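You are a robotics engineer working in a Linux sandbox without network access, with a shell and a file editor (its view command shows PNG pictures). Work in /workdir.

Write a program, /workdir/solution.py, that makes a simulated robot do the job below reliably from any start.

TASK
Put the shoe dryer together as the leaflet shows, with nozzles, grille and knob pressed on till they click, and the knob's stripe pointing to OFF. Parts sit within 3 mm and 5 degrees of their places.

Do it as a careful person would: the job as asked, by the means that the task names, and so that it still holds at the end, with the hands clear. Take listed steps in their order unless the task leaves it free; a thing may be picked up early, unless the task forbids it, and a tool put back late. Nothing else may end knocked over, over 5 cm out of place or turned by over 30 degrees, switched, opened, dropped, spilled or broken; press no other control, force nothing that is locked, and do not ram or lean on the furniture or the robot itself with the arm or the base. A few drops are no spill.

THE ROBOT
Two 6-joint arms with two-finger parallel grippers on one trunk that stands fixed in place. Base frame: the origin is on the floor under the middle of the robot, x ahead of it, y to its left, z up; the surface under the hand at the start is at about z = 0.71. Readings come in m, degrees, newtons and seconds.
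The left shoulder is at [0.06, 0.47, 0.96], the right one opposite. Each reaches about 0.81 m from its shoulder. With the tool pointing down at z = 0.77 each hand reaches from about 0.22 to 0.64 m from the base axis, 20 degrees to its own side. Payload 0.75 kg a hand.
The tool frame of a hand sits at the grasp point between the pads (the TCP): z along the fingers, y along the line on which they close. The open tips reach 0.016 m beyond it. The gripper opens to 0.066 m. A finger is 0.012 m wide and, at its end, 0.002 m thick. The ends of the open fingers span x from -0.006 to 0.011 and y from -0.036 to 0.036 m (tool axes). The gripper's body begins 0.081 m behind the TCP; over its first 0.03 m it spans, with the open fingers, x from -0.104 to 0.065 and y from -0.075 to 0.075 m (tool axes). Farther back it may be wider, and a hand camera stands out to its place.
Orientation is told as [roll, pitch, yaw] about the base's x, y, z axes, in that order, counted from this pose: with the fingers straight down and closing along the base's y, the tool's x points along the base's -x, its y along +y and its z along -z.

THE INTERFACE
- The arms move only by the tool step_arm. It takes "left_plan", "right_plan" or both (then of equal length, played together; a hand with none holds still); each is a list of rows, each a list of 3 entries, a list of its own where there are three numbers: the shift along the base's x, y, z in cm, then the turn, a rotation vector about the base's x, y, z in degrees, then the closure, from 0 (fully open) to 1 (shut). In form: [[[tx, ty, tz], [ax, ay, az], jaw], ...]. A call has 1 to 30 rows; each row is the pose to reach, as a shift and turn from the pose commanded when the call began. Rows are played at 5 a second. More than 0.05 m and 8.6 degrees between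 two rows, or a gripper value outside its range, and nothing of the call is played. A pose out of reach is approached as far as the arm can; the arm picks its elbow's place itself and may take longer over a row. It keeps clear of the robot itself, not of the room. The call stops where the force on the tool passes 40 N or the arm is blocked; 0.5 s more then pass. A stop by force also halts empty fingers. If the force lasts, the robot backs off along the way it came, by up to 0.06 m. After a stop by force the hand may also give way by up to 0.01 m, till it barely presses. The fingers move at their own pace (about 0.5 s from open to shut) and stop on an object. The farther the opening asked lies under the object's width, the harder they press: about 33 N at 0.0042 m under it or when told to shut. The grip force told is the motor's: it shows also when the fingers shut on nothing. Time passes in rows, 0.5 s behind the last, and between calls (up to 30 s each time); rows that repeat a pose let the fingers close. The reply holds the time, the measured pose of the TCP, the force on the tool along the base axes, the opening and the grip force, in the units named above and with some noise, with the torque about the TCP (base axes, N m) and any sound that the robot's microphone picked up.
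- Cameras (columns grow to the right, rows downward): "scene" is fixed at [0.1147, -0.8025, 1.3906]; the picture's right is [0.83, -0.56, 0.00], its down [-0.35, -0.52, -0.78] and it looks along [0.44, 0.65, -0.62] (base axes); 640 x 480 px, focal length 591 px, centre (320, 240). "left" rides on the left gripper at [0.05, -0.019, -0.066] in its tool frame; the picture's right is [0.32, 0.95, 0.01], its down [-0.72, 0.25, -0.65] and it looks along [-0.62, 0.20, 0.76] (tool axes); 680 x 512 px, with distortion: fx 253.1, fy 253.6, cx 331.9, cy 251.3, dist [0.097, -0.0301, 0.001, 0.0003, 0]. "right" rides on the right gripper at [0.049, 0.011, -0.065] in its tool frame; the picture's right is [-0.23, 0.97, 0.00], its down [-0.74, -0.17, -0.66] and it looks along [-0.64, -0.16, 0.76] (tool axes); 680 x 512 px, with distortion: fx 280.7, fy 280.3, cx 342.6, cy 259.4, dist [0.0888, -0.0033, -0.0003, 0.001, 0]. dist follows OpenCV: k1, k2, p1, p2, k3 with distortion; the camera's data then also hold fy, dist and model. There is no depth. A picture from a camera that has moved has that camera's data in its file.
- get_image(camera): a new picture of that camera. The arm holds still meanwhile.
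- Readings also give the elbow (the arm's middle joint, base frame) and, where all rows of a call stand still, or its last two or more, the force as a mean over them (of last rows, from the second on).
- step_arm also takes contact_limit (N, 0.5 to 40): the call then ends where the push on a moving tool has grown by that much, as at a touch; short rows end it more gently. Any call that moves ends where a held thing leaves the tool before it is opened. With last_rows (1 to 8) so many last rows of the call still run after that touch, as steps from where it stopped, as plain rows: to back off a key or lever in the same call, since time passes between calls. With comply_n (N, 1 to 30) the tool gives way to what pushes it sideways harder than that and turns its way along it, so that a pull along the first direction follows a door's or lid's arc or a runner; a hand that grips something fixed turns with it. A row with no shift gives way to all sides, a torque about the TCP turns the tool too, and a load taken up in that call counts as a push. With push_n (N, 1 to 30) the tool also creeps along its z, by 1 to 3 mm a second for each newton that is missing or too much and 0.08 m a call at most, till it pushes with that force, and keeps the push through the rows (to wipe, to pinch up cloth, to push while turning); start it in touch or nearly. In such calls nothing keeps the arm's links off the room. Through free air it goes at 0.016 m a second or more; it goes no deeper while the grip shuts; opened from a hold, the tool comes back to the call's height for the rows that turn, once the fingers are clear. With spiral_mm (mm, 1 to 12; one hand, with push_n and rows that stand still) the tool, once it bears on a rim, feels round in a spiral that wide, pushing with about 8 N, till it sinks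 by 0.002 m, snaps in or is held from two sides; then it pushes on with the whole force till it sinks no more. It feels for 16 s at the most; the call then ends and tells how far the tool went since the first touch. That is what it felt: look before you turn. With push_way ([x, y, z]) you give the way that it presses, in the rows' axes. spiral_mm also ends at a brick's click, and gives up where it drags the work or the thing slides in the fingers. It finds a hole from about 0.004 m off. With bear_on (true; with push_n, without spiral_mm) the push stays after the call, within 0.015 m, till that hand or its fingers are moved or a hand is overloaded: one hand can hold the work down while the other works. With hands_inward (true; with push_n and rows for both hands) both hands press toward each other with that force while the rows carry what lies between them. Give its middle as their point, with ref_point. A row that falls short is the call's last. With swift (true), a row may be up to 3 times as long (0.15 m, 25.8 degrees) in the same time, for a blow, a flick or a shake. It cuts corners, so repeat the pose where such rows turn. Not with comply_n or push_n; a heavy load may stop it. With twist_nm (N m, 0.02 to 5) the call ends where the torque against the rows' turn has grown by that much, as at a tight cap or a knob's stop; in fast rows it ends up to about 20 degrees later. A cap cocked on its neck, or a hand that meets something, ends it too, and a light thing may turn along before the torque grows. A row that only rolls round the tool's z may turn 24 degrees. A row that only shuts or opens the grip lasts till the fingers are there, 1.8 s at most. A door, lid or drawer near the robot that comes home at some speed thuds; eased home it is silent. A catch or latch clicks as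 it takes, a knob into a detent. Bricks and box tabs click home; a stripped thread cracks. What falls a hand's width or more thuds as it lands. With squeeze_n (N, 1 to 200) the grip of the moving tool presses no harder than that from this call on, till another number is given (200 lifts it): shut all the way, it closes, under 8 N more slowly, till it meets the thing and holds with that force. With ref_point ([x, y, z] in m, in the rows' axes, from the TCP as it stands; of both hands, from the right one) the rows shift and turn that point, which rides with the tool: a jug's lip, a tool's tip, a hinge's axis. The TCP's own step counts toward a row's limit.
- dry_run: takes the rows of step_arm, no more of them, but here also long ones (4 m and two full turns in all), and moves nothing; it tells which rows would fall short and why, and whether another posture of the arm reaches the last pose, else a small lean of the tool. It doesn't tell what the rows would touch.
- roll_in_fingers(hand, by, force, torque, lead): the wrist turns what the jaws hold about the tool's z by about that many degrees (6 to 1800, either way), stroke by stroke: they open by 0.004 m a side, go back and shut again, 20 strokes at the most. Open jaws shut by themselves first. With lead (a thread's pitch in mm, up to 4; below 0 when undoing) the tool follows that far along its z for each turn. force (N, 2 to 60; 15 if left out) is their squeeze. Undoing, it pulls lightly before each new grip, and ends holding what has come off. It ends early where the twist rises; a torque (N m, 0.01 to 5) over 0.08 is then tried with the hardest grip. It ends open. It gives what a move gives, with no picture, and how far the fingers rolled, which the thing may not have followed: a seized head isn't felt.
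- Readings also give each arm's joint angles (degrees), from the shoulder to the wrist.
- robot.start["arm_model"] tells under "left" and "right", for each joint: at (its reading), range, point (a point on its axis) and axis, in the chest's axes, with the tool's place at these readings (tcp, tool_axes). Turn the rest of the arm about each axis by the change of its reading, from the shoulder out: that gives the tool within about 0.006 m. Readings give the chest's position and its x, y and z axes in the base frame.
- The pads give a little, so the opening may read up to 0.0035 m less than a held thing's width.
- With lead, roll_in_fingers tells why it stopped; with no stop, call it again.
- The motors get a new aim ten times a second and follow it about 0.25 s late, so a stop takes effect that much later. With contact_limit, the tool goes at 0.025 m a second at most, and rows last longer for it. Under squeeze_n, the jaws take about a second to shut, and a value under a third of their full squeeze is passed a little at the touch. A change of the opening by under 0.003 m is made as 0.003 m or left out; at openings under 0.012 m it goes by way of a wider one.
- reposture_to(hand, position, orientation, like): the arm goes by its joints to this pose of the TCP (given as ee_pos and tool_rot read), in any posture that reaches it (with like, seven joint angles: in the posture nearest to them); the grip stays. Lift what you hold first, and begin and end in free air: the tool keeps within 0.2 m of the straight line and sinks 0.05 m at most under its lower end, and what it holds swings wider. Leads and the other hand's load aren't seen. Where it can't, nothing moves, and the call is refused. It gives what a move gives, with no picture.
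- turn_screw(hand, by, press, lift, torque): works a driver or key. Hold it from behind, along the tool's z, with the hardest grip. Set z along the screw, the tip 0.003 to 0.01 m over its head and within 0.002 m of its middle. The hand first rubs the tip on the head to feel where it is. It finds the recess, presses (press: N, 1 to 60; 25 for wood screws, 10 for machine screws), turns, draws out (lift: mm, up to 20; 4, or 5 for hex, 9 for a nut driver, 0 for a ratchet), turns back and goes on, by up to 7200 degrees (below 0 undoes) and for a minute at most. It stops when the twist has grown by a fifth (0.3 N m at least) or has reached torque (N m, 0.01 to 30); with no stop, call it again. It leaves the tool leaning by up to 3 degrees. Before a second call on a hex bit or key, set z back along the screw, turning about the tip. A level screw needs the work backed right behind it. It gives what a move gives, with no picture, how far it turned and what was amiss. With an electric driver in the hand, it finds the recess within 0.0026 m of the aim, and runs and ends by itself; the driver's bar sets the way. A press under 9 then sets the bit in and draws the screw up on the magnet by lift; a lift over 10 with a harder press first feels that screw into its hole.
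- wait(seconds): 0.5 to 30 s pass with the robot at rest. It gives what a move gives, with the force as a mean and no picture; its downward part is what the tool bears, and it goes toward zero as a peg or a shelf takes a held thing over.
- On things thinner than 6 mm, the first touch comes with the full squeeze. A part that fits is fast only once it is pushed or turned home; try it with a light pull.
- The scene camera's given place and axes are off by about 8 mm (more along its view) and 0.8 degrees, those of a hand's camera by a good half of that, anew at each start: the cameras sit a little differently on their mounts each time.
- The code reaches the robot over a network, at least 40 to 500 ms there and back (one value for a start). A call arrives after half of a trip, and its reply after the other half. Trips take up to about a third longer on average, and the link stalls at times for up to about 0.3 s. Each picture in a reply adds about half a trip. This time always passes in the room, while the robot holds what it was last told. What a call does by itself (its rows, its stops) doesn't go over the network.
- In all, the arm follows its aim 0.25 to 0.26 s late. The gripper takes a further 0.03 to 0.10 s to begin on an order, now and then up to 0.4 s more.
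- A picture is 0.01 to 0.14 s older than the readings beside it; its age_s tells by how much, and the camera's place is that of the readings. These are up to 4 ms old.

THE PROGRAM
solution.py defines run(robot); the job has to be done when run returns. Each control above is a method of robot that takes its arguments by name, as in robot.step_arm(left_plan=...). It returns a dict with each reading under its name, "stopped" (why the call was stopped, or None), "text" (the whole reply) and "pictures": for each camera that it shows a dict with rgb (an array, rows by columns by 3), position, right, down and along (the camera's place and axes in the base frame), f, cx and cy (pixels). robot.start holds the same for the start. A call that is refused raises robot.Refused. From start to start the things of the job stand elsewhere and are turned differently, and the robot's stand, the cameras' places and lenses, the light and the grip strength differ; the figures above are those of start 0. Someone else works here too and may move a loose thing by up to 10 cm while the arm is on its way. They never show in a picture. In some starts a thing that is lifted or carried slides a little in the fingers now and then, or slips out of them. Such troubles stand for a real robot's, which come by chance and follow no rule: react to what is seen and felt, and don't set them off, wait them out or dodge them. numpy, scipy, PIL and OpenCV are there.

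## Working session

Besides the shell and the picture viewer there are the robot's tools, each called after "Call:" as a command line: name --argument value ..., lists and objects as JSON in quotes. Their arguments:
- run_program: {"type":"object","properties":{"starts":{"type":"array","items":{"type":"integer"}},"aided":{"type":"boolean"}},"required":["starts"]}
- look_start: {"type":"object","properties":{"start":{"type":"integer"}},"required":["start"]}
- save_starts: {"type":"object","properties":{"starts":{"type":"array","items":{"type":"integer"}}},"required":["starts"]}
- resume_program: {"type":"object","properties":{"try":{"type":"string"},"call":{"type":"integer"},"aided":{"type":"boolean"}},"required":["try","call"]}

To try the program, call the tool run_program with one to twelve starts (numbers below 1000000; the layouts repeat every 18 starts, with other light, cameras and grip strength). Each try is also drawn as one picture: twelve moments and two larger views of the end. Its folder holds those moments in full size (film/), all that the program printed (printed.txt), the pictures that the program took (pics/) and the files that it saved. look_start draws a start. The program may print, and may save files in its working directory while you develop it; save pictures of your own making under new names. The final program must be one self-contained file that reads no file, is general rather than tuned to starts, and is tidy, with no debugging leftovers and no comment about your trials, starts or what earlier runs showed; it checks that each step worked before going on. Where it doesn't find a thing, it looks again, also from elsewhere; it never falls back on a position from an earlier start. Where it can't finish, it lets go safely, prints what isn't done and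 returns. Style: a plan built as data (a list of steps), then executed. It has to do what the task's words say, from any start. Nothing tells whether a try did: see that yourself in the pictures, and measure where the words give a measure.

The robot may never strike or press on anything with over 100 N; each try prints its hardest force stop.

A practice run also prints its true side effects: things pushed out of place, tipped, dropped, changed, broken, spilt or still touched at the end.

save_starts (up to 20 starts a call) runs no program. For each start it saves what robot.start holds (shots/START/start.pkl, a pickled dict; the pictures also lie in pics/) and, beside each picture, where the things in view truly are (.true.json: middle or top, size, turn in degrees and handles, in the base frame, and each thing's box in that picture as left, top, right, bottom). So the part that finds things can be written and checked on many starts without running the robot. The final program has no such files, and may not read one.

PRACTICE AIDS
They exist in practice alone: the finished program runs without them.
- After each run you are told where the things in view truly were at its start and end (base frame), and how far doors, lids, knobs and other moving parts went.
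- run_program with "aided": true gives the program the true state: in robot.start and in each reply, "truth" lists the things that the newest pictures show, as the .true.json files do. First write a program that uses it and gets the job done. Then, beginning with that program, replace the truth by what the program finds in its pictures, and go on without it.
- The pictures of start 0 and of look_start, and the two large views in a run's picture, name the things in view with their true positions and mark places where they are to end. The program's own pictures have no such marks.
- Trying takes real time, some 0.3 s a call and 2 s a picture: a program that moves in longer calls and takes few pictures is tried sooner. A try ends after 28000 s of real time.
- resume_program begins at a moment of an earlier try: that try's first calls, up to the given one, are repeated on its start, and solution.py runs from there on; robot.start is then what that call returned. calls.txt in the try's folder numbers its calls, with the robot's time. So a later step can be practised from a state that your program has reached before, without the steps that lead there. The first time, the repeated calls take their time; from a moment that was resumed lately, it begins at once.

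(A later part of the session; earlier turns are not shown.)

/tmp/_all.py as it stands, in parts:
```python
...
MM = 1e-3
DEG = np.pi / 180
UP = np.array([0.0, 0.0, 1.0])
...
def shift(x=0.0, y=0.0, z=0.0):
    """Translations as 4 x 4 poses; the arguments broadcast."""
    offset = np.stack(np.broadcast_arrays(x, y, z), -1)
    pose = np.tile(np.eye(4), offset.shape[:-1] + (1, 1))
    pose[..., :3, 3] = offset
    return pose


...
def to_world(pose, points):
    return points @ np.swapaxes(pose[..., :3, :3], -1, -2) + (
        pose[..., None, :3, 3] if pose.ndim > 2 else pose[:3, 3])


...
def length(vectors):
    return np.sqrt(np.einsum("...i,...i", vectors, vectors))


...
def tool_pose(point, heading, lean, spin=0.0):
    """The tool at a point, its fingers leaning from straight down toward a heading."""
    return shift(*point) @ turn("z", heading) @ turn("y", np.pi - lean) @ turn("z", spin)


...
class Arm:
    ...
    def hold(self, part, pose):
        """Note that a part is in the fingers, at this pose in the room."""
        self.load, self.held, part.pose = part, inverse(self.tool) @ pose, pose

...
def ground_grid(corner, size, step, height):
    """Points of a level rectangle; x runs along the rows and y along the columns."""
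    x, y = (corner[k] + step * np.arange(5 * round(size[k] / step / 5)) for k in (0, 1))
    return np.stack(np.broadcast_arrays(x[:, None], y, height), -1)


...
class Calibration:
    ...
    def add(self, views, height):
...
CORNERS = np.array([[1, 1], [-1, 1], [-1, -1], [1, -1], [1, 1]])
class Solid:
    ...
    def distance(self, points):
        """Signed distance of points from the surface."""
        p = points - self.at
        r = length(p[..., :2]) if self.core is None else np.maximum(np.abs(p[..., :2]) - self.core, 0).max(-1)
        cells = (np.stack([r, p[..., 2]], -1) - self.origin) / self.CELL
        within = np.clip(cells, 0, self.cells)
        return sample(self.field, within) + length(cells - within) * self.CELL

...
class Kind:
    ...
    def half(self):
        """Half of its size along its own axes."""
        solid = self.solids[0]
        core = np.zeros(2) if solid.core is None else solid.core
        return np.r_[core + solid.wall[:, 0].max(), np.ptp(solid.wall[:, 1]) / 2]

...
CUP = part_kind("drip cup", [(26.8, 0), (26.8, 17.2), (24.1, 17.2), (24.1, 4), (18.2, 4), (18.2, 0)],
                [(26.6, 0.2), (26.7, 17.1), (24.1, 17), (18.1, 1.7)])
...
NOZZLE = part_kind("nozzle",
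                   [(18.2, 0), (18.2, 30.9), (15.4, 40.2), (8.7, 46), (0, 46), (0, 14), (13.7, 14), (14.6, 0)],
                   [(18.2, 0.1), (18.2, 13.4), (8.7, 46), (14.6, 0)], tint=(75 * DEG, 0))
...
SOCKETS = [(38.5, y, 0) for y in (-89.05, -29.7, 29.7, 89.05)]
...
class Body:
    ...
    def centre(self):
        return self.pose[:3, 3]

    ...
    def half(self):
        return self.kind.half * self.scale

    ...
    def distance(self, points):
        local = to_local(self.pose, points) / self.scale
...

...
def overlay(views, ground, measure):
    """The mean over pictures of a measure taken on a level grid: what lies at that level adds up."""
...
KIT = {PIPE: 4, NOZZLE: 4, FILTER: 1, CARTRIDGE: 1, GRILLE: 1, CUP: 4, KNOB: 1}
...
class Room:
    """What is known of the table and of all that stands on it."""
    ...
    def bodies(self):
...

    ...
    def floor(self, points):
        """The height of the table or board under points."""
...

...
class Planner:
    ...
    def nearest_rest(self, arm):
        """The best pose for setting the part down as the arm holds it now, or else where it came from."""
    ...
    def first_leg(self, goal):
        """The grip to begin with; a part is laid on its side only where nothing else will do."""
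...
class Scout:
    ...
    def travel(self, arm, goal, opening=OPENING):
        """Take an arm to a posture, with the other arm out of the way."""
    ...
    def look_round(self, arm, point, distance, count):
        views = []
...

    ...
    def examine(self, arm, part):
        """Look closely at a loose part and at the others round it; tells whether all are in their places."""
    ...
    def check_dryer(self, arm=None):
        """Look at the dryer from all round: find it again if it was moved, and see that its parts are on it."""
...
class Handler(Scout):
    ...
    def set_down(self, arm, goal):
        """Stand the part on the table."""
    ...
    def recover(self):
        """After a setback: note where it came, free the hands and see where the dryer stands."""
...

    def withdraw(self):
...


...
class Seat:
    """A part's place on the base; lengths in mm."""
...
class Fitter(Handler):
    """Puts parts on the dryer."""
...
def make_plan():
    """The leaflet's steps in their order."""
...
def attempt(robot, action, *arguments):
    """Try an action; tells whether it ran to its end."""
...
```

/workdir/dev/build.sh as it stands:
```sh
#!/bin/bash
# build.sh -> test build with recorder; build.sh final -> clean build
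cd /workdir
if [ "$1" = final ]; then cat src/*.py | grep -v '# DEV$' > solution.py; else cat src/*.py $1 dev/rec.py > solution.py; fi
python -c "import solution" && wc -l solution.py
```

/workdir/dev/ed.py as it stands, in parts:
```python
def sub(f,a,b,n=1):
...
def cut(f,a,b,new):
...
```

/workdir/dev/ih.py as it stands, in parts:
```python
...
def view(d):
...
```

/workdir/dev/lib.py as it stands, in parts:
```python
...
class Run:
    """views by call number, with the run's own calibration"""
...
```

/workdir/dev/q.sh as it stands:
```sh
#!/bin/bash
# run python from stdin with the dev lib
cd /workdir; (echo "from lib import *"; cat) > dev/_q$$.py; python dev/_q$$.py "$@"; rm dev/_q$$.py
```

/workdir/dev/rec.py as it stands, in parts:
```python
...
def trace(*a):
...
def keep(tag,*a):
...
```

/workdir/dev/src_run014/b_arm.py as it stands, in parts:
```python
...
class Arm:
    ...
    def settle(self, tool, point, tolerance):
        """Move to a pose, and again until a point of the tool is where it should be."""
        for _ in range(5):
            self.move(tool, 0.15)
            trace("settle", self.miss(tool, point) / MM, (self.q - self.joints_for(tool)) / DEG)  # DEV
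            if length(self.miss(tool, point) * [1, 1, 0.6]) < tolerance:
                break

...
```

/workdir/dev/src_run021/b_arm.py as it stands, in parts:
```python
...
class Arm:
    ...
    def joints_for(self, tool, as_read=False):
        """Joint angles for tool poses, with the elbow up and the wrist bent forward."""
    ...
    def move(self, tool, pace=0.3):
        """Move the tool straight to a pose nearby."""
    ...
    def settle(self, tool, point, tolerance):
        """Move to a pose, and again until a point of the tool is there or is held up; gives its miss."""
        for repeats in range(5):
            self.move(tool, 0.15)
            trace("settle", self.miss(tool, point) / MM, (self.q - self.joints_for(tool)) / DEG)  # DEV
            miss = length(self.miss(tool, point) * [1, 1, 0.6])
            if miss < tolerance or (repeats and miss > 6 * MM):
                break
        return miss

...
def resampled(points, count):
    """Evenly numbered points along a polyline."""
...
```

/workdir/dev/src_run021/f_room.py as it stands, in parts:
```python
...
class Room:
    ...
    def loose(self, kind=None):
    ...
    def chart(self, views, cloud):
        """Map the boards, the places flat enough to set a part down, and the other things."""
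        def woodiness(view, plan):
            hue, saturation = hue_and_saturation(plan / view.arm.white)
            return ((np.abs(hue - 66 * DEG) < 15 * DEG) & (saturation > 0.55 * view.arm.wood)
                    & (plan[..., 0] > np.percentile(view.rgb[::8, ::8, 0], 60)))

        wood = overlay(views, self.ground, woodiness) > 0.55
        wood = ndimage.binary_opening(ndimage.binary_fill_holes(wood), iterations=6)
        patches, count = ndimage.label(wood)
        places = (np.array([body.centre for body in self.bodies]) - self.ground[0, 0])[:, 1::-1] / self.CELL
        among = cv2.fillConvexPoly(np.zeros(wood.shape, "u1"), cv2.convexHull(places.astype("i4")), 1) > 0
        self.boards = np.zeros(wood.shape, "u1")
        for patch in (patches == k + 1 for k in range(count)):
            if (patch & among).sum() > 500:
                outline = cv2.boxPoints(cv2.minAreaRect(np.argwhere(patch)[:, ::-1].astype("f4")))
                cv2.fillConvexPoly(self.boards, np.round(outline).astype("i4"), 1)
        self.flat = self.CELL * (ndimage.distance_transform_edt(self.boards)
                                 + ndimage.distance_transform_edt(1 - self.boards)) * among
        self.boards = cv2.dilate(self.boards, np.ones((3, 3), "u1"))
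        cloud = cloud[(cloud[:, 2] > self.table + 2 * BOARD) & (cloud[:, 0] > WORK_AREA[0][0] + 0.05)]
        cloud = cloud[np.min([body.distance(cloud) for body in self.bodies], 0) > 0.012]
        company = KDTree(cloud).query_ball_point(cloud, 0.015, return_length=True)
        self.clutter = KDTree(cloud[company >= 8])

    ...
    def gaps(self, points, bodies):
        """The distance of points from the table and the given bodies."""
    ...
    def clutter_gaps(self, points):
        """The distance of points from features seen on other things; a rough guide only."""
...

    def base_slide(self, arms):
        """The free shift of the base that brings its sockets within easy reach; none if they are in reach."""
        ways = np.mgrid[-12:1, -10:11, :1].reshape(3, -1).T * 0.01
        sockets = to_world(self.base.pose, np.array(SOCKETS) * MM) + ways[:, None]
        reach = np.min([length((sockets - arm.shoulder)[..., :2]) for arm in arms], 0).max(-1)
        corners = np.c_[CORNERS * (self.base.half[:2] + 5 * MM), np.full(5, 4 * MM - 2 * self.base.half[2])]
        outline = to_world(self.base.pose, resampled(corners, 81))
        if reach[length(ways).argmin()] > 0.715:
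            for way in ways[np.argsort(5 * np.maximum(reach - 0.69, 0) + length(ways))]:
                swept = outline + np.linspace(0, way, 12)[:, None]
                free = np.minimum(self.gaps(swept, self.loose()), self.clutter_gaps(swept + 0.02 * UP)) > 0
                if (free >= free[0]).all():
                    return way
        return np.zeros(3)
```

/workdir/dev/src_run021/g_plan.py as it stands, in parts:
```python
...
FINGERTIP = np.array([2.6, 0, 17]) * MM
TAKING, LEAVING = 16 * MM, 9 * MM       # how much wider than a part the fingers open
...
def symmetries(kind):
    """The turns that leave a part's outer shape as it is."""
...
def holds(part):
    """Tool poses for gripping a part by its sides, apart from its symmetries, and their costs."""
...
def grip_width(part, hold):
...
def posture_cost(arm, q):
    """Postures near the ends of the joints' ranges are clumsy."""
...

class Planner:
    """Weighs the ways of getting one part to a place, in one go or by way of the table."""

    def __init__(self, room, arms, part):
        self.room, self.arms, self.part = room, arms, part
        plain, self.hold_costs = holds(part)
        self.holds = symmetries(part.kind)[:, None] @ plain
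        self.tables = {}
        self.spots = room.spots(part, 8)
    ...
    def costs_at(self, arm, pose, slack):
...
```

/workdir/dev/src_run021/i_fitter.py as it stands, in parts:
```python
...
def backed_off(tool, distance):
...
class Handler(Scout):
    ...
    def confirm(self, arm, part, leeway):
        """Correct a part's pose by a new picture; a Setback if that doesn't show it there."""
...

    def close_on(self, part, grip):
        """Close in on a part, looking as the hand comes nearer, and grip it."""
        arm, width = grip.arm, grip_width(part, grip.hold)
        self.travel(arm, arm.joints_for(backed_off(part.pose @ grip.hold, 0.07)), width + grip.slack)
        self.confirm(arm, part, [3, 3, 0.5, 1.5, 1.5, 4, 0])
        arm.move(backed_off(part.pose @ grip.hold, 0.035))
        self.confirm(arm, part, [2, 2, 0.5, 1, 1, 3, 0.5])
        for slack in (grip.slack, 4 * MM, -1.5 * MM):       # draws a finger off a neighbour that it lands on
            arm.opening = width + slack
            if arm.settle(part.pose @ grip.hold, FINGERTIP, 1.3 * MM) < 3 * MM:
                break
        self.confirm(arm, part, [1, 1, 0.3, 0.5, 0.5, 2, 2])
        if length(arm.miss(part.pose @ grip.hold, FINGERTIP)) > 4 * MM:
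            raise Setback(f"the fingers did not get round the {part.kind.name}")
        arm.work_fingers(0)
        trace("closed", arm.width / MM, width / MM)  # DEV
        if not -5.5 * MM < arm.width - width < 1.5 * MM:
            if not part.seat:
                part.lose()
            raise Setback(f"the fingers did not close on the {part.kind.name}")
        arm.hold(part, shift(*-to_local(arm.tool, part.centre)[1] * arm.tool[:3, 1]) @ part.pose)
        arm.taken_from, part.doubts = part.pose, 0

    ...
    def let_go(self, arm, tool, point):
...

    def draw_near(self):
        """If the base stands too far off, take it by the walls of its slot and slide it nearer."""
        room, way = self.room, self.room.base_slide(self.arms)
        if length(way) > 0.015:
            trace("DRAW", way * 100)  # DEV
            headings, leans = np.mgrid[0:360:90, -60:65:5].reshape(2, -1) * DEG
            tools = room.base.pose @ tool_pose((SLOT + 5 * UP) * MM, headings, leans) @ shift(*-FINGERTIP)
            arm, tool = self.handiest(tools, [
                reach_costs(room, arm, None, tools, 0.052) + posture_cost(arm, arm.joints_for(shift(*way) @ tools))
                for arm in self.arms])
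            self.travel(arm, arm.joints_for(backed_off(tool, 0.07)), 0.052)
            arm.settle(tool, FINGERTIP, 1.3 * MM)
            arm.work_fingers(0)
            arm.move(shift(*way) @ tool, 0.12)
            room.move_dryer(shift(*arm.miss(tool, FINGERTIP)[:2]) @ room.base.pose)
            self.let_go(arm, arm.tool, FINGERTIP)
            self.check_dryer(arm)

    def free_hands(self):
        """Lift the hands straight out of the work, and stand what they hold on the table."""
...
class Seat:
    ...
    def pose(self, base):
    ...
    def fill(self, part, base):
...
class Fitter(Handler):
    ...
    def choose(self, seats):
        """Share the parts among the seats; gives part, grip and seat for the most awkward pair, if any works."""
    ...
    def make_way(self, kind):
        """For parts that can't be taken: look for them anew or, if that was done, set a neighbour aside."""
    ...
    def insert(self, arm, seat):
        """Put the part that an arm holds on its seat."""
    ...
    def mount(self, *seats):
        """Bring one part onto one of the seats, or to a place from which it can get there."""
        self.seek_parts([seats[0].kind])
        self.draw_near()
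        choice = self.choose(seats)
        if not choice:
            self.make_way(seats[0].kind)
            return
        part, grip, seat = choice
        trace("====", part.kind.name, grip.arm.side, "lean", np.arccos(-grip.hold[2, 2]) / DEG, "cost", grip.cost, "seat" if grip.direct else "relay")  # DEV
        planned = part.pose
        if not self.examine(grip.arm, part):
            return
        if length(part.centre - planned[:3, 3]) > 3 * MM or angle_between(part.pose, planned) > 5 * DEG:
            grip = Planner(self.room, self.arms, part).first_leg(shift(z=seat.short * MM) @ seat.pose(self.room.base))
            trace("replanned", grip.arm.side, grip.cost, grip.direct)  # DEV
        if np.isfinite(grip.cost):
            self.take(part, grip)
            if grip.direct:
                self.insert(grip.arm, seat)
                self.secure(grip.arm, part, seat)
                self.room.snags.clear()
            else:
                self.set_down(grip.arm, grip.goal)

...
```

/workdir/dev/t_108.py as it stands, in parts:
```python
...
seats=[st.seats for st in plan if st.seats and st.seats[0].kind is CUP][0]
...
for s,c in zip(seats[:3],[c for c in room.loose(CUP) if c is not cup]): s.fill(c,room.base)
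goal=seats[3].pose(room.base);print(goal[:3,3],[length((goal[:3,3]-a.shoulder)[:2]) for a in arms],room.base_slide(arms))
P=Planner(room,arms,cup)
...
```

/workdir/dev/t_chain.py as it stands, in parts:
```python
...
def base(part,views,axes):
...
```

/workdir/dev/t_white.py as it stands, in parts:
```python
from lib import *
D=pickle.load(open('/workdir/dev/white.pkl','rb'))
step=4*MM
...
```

```bash
cd /workdir && cat > /tmp/p.py <<'E'
import sys;sys.path.insert(0,'/workdir/dev')
from ed import *
sub('b_arm.py','for repeats in range(5):','for _ in range(5):')
sub('b_arm.py','if miss < tolerance or (repeats and miss > 6 * MM):','if not tolerance < miss < 6 * MM:')
cut('f_room.py','\n    def base_slide(self, arms):',None,'\n\n')
sub('g_plan.py','class Planner:','''def base_slide(room, arms, bearable):
    """The free shift of the base that brings its sockets within easy reach; none if they are near enough."""
    sides, skews, leans = np.mgrid[90:360:180, -20:21:20, -60:65:10].reshape(3, -1) * DEG
    tools = room.base.pose @ np.array([tool_pose((at + 20 * UP) * MM, sides + skews, leans) for at in SOCKETS])

    def strain(way):
        costs = [posture_cost(arm, arm.joints_for(shift(*way) @ tools)) + leans ** 2 for arm in arms]
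        return np.min(costs, (0, 2)).max()

    if strain(np.zeros(3)) > bearable:
        corners = np.c_[CORNERS * (room.base.half[:2] + 5 * MM), np.full(5, 4 * MM - 2 * room.base.half[2])]
        outline = to_world(room.base.pose, resampled(corners, 81))
        ways = np.mgrid[-12:1, -10:11, :1].reshape(3, -1).T * 0.01
        for way in sorted(ways, key=lambda way: length(way) + 0.03 * np.clip(strain(way), 1.5, 6)):
            swept = outline + np.linspace(0, way, 12)[:, None]
            free = np.minimum(room.gaps(swept, room.loose()), room.clutter_gaps(swept + 0.02 * UP)) > 0
            if (free >= free[0]).all():
                return way
    return np.zeros(3)


class Planner:''')
cut('i_fitter.py','    def close_on(self, part, grip):','        self.confirm(arm, part, [1, 1, 0.3, 0.5, 0.5, 2, 2])','''    def straddle(self, part, grip):
        """Lower the fingers round a part: with some play or, beside a close neighbour, right along its sides."""
        arm, width = grip.arm, grip_width(part, grip.hold)
        tips = to_world(part.pose @ grip.hold, FINGERTIP + np.outer([-0.5, 0.5], [0, width + grip.slack, 0]))
        descents = [grip.slack], [4.4 * MM], [1.2 * MM, -2 * MM, 1.2 * MM]      # a pinch centres the fingers
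        for slacks in reversed(descents) if self.room.clutter_gaps(tips).min() < 0.015 else descents:
            arm.move(backed_off(part.pose @ grip.hold, 0.035))
            self.confirm(arm, part, [2, 2, 0.5, 1, 1, 3, 0.5])
            for slack in slacks:
                trace("slack", slack / MM)  # DEV
                arm.opening = width + slack
                if arm.settle(part.pose @ grip.hold, FINGERTIP, 1.3 * MM) < 3 * MM:
                    return

    def close_on(self, part, grip):
        """Close in on a part, looking as the hand comes nearer, and grip it."""
        arm, width = grip.arm, grip_width(part, grip.hold)
        self.travel(arm, arm.joints_for(backed_off(part.pose @ grip.hold, 0.07)), width + grip.slack)
        self.confirm(arm, part, [3, 3, 0.5, 1.5, 1.5, 4, 0])
        self.straddle(part, grip)
''')
sub('i_fitter.py','''    def draw_near(self):
        """If the base stands too far off, take it by the walls of its slot and slide it nearer."""
        room, way = self.room, self.room.base_slide(self.arms)
        if length(way) > 0.015:''','''    def draw_near(self, bearable):
        """If the base stands too far off, slide it nearer by the walls of its slot; tells whether it did."""
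        room, way = self.room, base_slide(self.room, self.arms, bearable)
        if way.any():''')
sub('i_fitter.py','''            self.let_go(arm, arm.tool, FINGERTIP)
            self.check_dryer(arm)
''','''            self.let_go(arm, arm.tool, FINGERTIP)
            self.check_dryer(arm)
        return way.any()
''')
sub('i_fitter.py','''        self.draw_near()
        choice = self.choose(seats)
        if not choice:
            self.make_way(seats[0].kind)
''','''        self.draw_near(bearable=5)
        choice = self.choose(seats)
        if not choice:
            if not self.draw_near(bearable=2.5):
                self.make_way(seats[0].kind)
''')
E
python /tmp/p.py; tail -5 src/f_room.py | cat -A | cut -c1-80; cat dev/x_trouble.py | head -60; cat dev/rec.py
sed -i 's/room.base_slide(arms)/base_slide(room,arms,5),base_slide(room,arms,2.5)/' dev/t_108.py; cd dev; time python t_108.py | head -3
```

```text
            spots.append(cells[worth.argmax()])$
            worth[length(cells - spots[-1]) < 0.06] = -1$
        return [np.r_[spot[:2], self.floor(spot)] for spot in spots]$
$
$

# ---- dev only: provoke the rare branches
_X={}
def _drop(arm,why):
    load,arm.load=arm.load,None
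    trace("XDROP",why,load.kind.name,load.centre*100)
    arm.work_fingers(arm.width+7*MM);arm.work_fingers(0);arm.load=load
    raise Setback("xdrop "+why+" "+load.kind.name)
_take,_over,_slide,_survey,_run0=Handler.take,Handler.bring_over,Room.base_slide,Scout.survey,run
def take(self,part,grip):
    _take(self,part,grip);_X['n']+=1
    if _X['drops'].get(_X['n'])=='lift': _drop(grip.arm,'lift')
def over(self,arm,goal,height):
    how=_X['drops'].pop(_X['n'],None)
    if arm.load.kind is KNOB and _X['knob']: goal=goal@turn('z',_X['knob']*DEG)
    if how=='carry':
        mid=goal.copy();mid[:2,3]=(goal[:2,3]+2*arm.load.centre[:2])/3;mid[2,3]=arm.load.centre[2]+.03
        try: _over(self,arm,mid,0)
        except Setback: pass
        _drop(arm,how)
    goal=_over(self,arm,goal,height)
    if how=='hover': _drop(arm,how)
    return goal
def slide(self,arms):
    if _X['n']==_X['draw']:
        _X['draw']=-1;return np.array([-.025,.01,0])
    return _slide(self,arms)
def survey(self):
    _survey(self)
    if _X['flip']:
        p=self.room.loose(PIPE)[0];p.pose=p.pose@turn('x',np.pi)
Handler.take,Handler.bring_over,Room.base_slide,Scout.survey=take,over,slide,survey
def run(robot):
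    rng=np.random.default_rng(int(abs(robot.start['left_ee_pos'][0])*1e4+abs(robot.start['right_ee_pos'][1])*1e7))
    _X.update(n=0,knob=float(rng.choice([0,0,6,-25,40])),draw=int(rng.choice([-1,-1,0,6])),flip=rng.random()<.2,
              drops={int(k):str(rng.choice(['lift','carry','hover'])) for k in rng.choice(np.arange(1,18),3,replace=False)})
    trace("XPLAN",_X);_run0(robot)

# ---- dev recorder (not part of the final program)
import pickle as _pickle, traceback as _tb, time as _time
np.set_printoptions(precision=2,suppress=True,linewidth=200,floatmode='fixed')
class _Rec:
    def __init__(s,robot):
        s._r=robot;s.start=robot.start;s.Refused=robot.Refused;s.n=0;s.pics=0;s.last=robot.start
        s._f=open('rec.pkl','wb');s._put('start',{},robot.start)
    def _put(s,name,kw,r):
        if isinstance(r,dict):
            r=dict(r);r['pictures']={c:{k:v for k,v in p.items() if k!='rgb'} for c,p in r.get('pictures',{}).items()}
        _pickle.dump((name,kw,r),s._f);s._f.flush()
    def __getattr__(s,name):
        def f(**kw):
            s.n+=1
            try: r=getattr(s._r,name)(**kw)
            except s.Refused as e: s._put(name,kw,str(e));trace('REFUSED',name,str(e));raise
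            s.last=r;s._put(name,kw,r);return r
        return f
def trace(*a):
    with open('log.txt','a') as f: print(_ROBOT.n,*['%.2f'%x if isinstance(x,float) else x for x in a],file=f)
def keep(tag,*a):
    with open('keep.pkl','ab') as f: _pickle.dump((_ROBOT.n,tag,a),f)
_run=run
def run(robot):
    global _ROBOT
    _ROBOT=_Rec(robot)
    try: _run(_ROBOT)
    except Exception: print(_tb.format_exc()[-900:])
    print('cpu %.0f s, calls %d'%(_time.process_time(),_ROBOT.n))
[ 0.62 -0.04  0.77] [np.float64(0.7531675441774068), np.float64(0.7059029914824897)] [ 0.00  0.00  0.00] [-0.02  0.00  0.00]
left put inf take 0.2762802346335865
right put inf take inf
real	0m4.135s
user	0m3.641s
sys	0m0.232s
```

```bash
cd /workdir && cat > /tmp/p.py <<'E'
import sys;sys.path.insert(0,'/workdir/dev')
from ed import *
sub('g_plan.py','0.03 * np.clip(strain(way), 1.5, 6)','0.03 * min(strain(way), 6)')
sub('i_fitter.py','bearable=2.5','bearable=1.5')
E
python /tmp/p.py; cat > dev/t_far3.py <<'E'
from lib import *
rng=np.random.default_rng(int(sys.argv[1]))
for run in sorted(glob.glob('/workdir/runs/019*/keep.pkl')+glob.glob('/workdir/runs/020*/keep.pkl'))[int(sys.argv[1])::2]:
  run=run.split('/')[-2]
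  r=Run(run);K=[k for k in r.K if k[1]=='room'][-1][2]
  room=Room(r.base);room.boards,room.flat,room.clutter=K[2:5];arms=list(r.arms.values())
  steps=[st for st in make_plan() if st.seats];P0=room.base.pose.copy();poses=[b.pose for b in r.bodies[1:]]
  def real():
    parts={k:[b for b in r.bodies if b.kind is k] for k in KIT};room.parts=[];row=[]
    for st in steps:
        kind=st.seats[0].kind;worst=0
        for k,s in enumerate(st.seats):
            p=parts[kind][k];s.fill(p,room.base);room.parts.append(p)
        if kind not in(CUP,NOZZLE): continue
        for k,s in enumerate(st.seats):
            p=parts[kind][k];P=Planner.__new__(Planner);P.room,P.arms,P.part=room,arms,p;pl,P.hold_costs=holds(p);P.holds=symmetries(kind)[:,None]@pl;P.tables={}
            worst=max(worst,min((P.costs_at(a,s.pose(room.base),LEAVING)+P.hold_costs).min() for a in arms))
        row.append(worst)
    for b,p in zip(r.bodies[1:],poses): b.pose,b.seat=p,None
    room.parts=r.bodies[1:]
    return np.array(row)
  for it in range(3):
    d,a=rng.uniform(.04,.1)*(it>0),rng.uniform(-60,60)*DEG
    room.base.pose=shift(d*np.cos(a),d*np.sin(a))@P0
    c0=real();w=base_slide(room,arms,5);how='early'
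    if not w.any() and not np.isfinite(c0).all(): w=base_slide(room,arms,1.5);how='late'
    if w.any() or not np.isfinite(c0).all():
        at=room.base.centre[:2].copy();room.base.pose=shift(*w)@room.base.pose
        print(run,int(run.split('start')[1])%18,'moved %.0f'%(d*100),at,c0,how,w[:2]*100,real(),flush=True)
E
cd dev; time (python t_far3.py 0 > /tmp/f0.txt & python t_far3.py 1 > /tmp/f1.txt; wait); sort /tmp/f0.txt /tmp/f1.txt
```

```text
019_start77 5 moved 9 [ 0.55 -0.01] [  inf  1.37] early [ 0.00 -3.00] [  inf  2.22]
019_start80 8 moved 7 [ 0.59 -0.16] [  inf  1.27] early [-4.00  0.00] [ 1.62  1.00]
019_start80 8 moved 9 [ 0.63 -0.09] [  inf  4.31] early [-11.00   2.00] [ 0.79  0.98]
019_start84 12 moved 9 [ 0.55  0.01] [ 3.94  1.30] early [ 0.00  3.00] [ 5.33  2.19]
020_start76 4 moved 8 [ 0.60 -0.04] [  inf  2.95] late [ 0.00  0.00] [  inf  2.95]
020_start76 4 moved 8 [ 0.62 -0.05] [  inf  3.00] late [ 0.00  0.00] [  inf  3.00]
020_start88 16 moved 8 [ 0.56 -0.11] [ 4.08  1.20] early [-1.00 -4.00] [ 2.45  1.09]
020_start90 0 moved 7 [ 0.57 -0.06] [  inf  2.27] early [-3.00 -6.00] [ 4.33  1.66]
020_start90 0 moved 9 [ 0.60 -0.09] [  inf  3.98] early [-8.00 -2.00] [ 2.66  1.00]
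020_start92 2 moved 5 [ 0.57 -0.05] [  inf  1.45] early [-5.00 -2.00] [ 0.78  1.07]
020_start92 2 moved 8 [ 0.59 -0.03] [  inf  2.54] early [-7.00 -4.00] [ 0.84  1.07]
020_start94 4 moved 9 [ 0.62 -0.03] [  inf  4.75] late [ 0.00  0.00] [  inf  4.75]
020_start94 4 moved 9 [ 0.65 -0.10] [  inf  7.03] early [-12.00   2.00] [ 1.07  1.06]Traceback (most recent call last):
  File "/workdir/dev/t_far3.py", line 25, in <module>
    c0=real();w=base_slide(room,arms,5);how='early'
  File "/workdir/dev/t_far3.py", line 13, in real
    p=parts[kind][k];s.fill(p,room.base);room.parts.append(p)
      ~~~~~~~~~~~^^^
IndexError: list index out of range

real	1m2.232s
user	1m9.838s
sys	0m2.393s
```

```bash
cd /workdir && bash dev/q.sh <<'E'
ims=[]
for run,at in(('019_start77',(.55,-.01)),('019_start84',(.55,.01)),('020_start76',(.60,-.04)),('020_start90',(.57,-.06))):
    r=Run(run);K=[k for k in r.K if k[1]=='room'][-1][2]
    room=Room(r.base);room.boards,room.flat,room.clutter=K[2:5];room.parts=r.bodies[1:]
    V=[r.view(i) for i in r.pics[:26]]
    g=ground_grid((.2,-.35),(.6,.7),1.25*MM,room.table+.008)
    im=np.stack([overlay(V,g,lambda v,p:p[...,c]) for c in(2,1,0)],-1).clip(0,255).astype('u1').copy()
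    px=lambda P:np.round((P-g[0,0])[...,1::-1]/1.25/MM).astype('i4')
    b=(room.floor(g)>room.table+.004).astype('u1');im[cv2.morphologyEx(b,cv2.MORPH_GRADIENT,np.ones((2,2),'u1'))>0]=(255,0,0)
    for p in px(room.clutter.data): cv2.circle(im,tuple(map(int,p)),1,(0,0,255),-1)
    c=np.c_[CORNERS*(room.base.half[:2]+5*MM),np.zeros(5)]
    cv2.polylines(im,[px(to_world(room.base.pose,c))],False,(0,255,0));cv2.polylines(im,[px(to_world(room.base.pose,c)+np.r_[at-room.base.centre[:2],0])],False,(255,0,255))
    for p in room.parts: cv2.circle(im,tuple(map(int,px(p.centre))),int(p.half[0]/1.25/MM),(0,255,255))
    ims.append(im[::-1,::-1])
cv2.imwrite('/tmp/a.png',np.vstack([np.hstack(ims[:2]),np.hstack(ims[2:])]))
E
```

```text
(no output)
```

View /tmp/a.png

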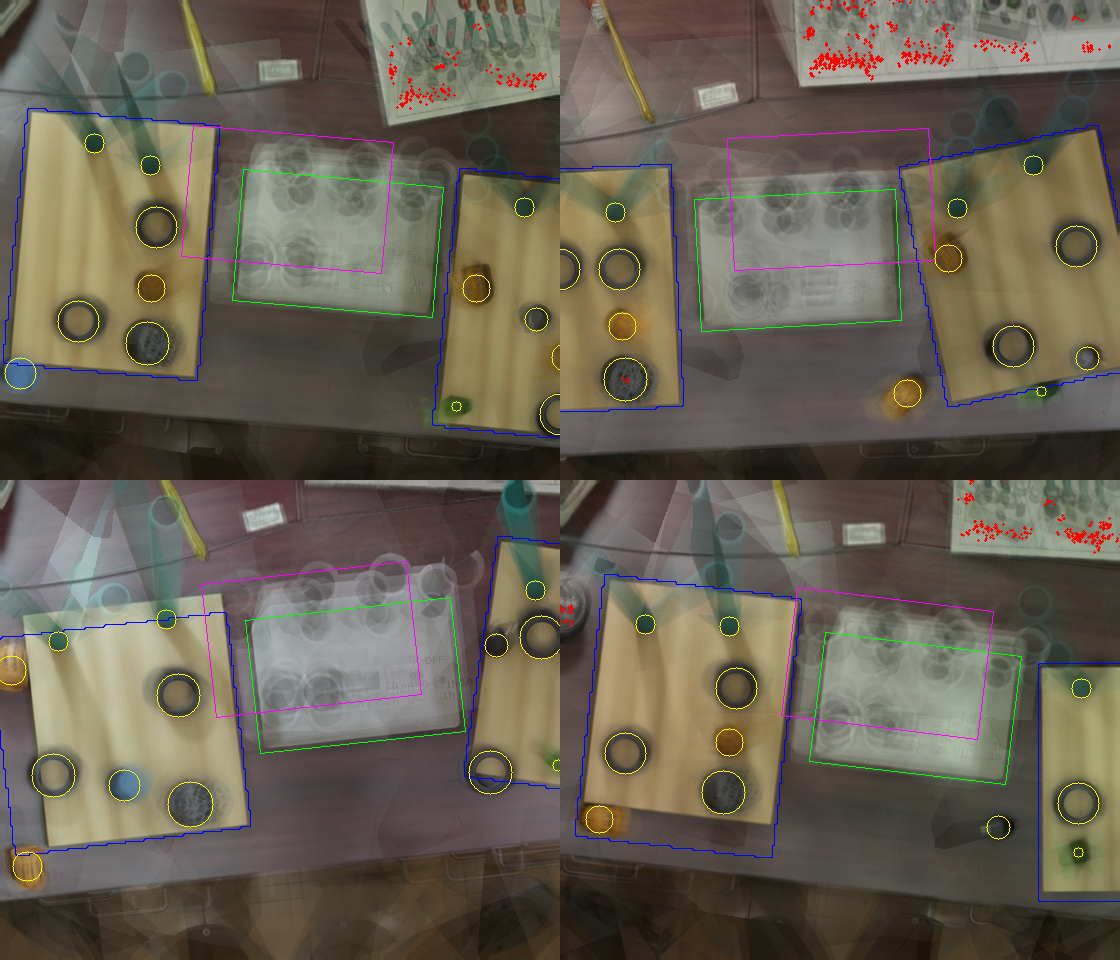

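```bash
cd /workdir && cat > /tmp/p.py <<'E'
import sys;sys.path.insert(0,'/workdir/dev')
from ed import *
sub('g_plan.py','''            free = np.minimum(room.gaps(swept, room.loose()), room.clutter_gaps(swept + 0.02 * UP)) > 0
            if (free >= free[0]).all():
''','''            touching = (np.minimum(room.gaps(swept, room.loose()), room.clutter_gaps(swept + 0.02 * UP)) < 0).sum(1)
            if (touching - np.minimum.accumulate(touching)).max() <= 1:
''')
sub('f_room.py','''        wood = ndimage.binary_opening(ndimage.binary_fill_holes(wood), iterations=6)
''','''        wood = ndimage.binary_fill_holes(wood)
        for nozzle in self.loose(NOZZLE):       # their colour is much like the wood's
            wood &= nozzle.distance(self.ground) > 0.015
        wood = ndimage.binary_opening(ndimage.binary_fill_holes(wood), iterations=6)
''')
sub('f_room.py','''        wood = overlay(views, self.ground, woodiness) > 0.55
        wood = ndimage.binary_fill_holes(wood)
''','''        wood = ndimage.binary_fill_holes(overlay(views, self.ground, woodiness) > 0.55)
''')
E
python /tmp/p.py; bash dev/q.sh <<'E'
ims=[];seen=set()
for run in sorted(glob.glob('/workdir/runs/020*/keep.pkl'))+sorted(glob.glob('/workdir/runs/019*/keep.pkl')):
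    run=run.split('/')[-2];n=int(run.split('start')[1])%18
    if n in seen: continue
    seen.add(n)
    r=Run(run);K=[k for k in r.K if k[1]=='room'][-1][2]
    room=Room(r.base);room.parts=r.bodies[1:]
    V=[r.view(i) for i in r.pics[:26]]
    g=ground_grid((.2,-.6),(.55,1.2),2*MM,room.table+.008)
    im=np.stack([overlay(V,g,lambda v,p:p[...,c]) for c in(2,1,0)],-1).clip(0,255).astype('u1').copy()
    for col in((0,0,255),(255,0,0)):
        if col[2]: room.boards=K[2]
        else: room.chart(V,K[4].data)
        b=(room.floor(g)>room.table+.004).astype('u1');im[cv2.morphologyEx(b,cv2.MORPH_GRADIENT,np.ones((2,2),'u1'))>0]=col
    im=im[::-1,::-1].copy();cv2.putText(im,str(n),(5,20),0,.7,(255,255,255),2);ims.append(im)
cv2.imwrite('/tmp/a.png',np.vstack([np.hstack(ims[k:k+3]) for k in range(0,18,3)]))
E
```

```text
(no output)
```

View /tmp/a.png

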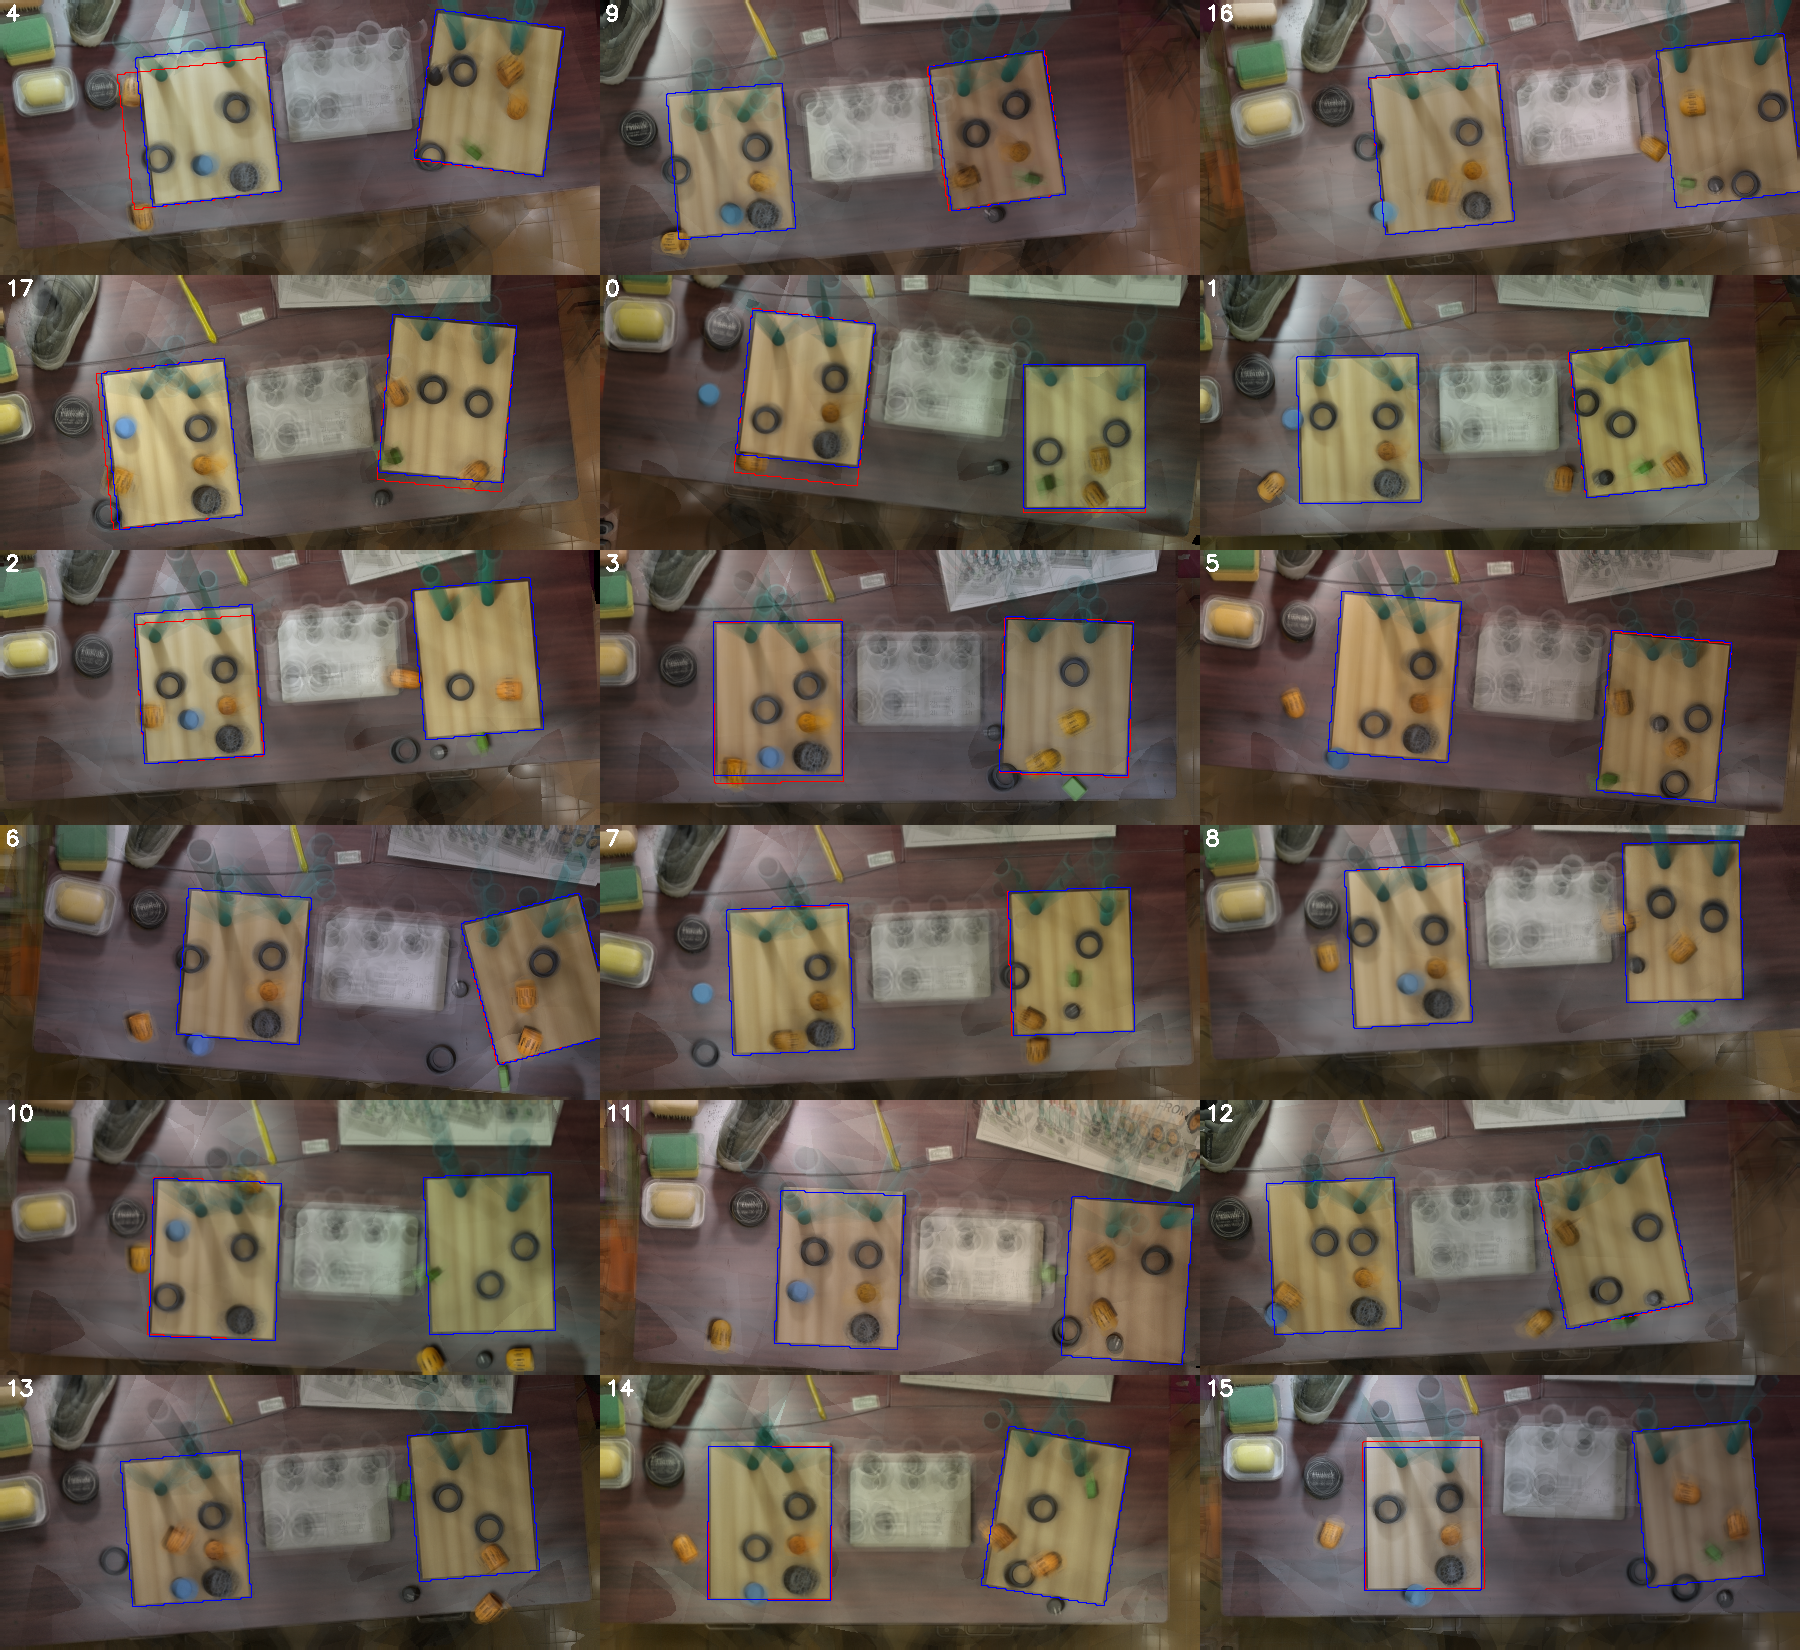

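```bash
cd /workdir && cat > dev/x_tin.py <<'E'

# ---- dev only: the nozzle beside the tin, and a far base
_slide=base_slide
def run(robot):
    global base_slide
    f=Fitter(robot)
    while not attempt(robot,f.survey): pass
    room=f.room;left=f.arms[0]
    part=min(room.loose(NOZZLE),key=lambda b:length(b.centre[:2]-[.563,.335]))
    tin=part.centre+[0,.058,0]
    f.look_round(left,tin,.17,1);keep('tin',tin)
    for k in range(3):
        grip=Planner(room,f.arms,part).first_leg(Seat(NOZZLE,SOCKETS[1],102.4,13).pose(room.base))
        trace('====',grip.arm.side,np.arccos(-grip.hold[2,2])/DEG,grip.cost,grip.direct)
        f.examine(grip.arm,part)
        if attempt(robot,f.take,part,grip):
            f.set_down(grip.arm,Planner(room,f.arms,part).nearest_rest(grip.arm));break
        f.recover()
    f.look_round(left,tin,.17,1);keep('tin',tin)
    rng=np.random.default_rng(int(abs(robot.start['left_ee_pos'][0])*1e4+abs(robot.start['right_ee_pos'][1])*1e7))
    if room.base.centre[0]<.58:
        w=np.array([rng.uniform(.055,.075),.005,0]);base_slide=lambda *a:w
        if not attempt(robot,f.draw_near,5): f.recover()
        base_slide=_slide
    print('base at',room.base.centre)
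    if rng.random()<.75:
        if not attempt(robot,f.draw_near,5): f.recover()
        print('drawn to',room.base.centre)
    f.withdraw()
E
bash dev/build.sh dev/x_tin.py
```

```text
2172 solution.py
```

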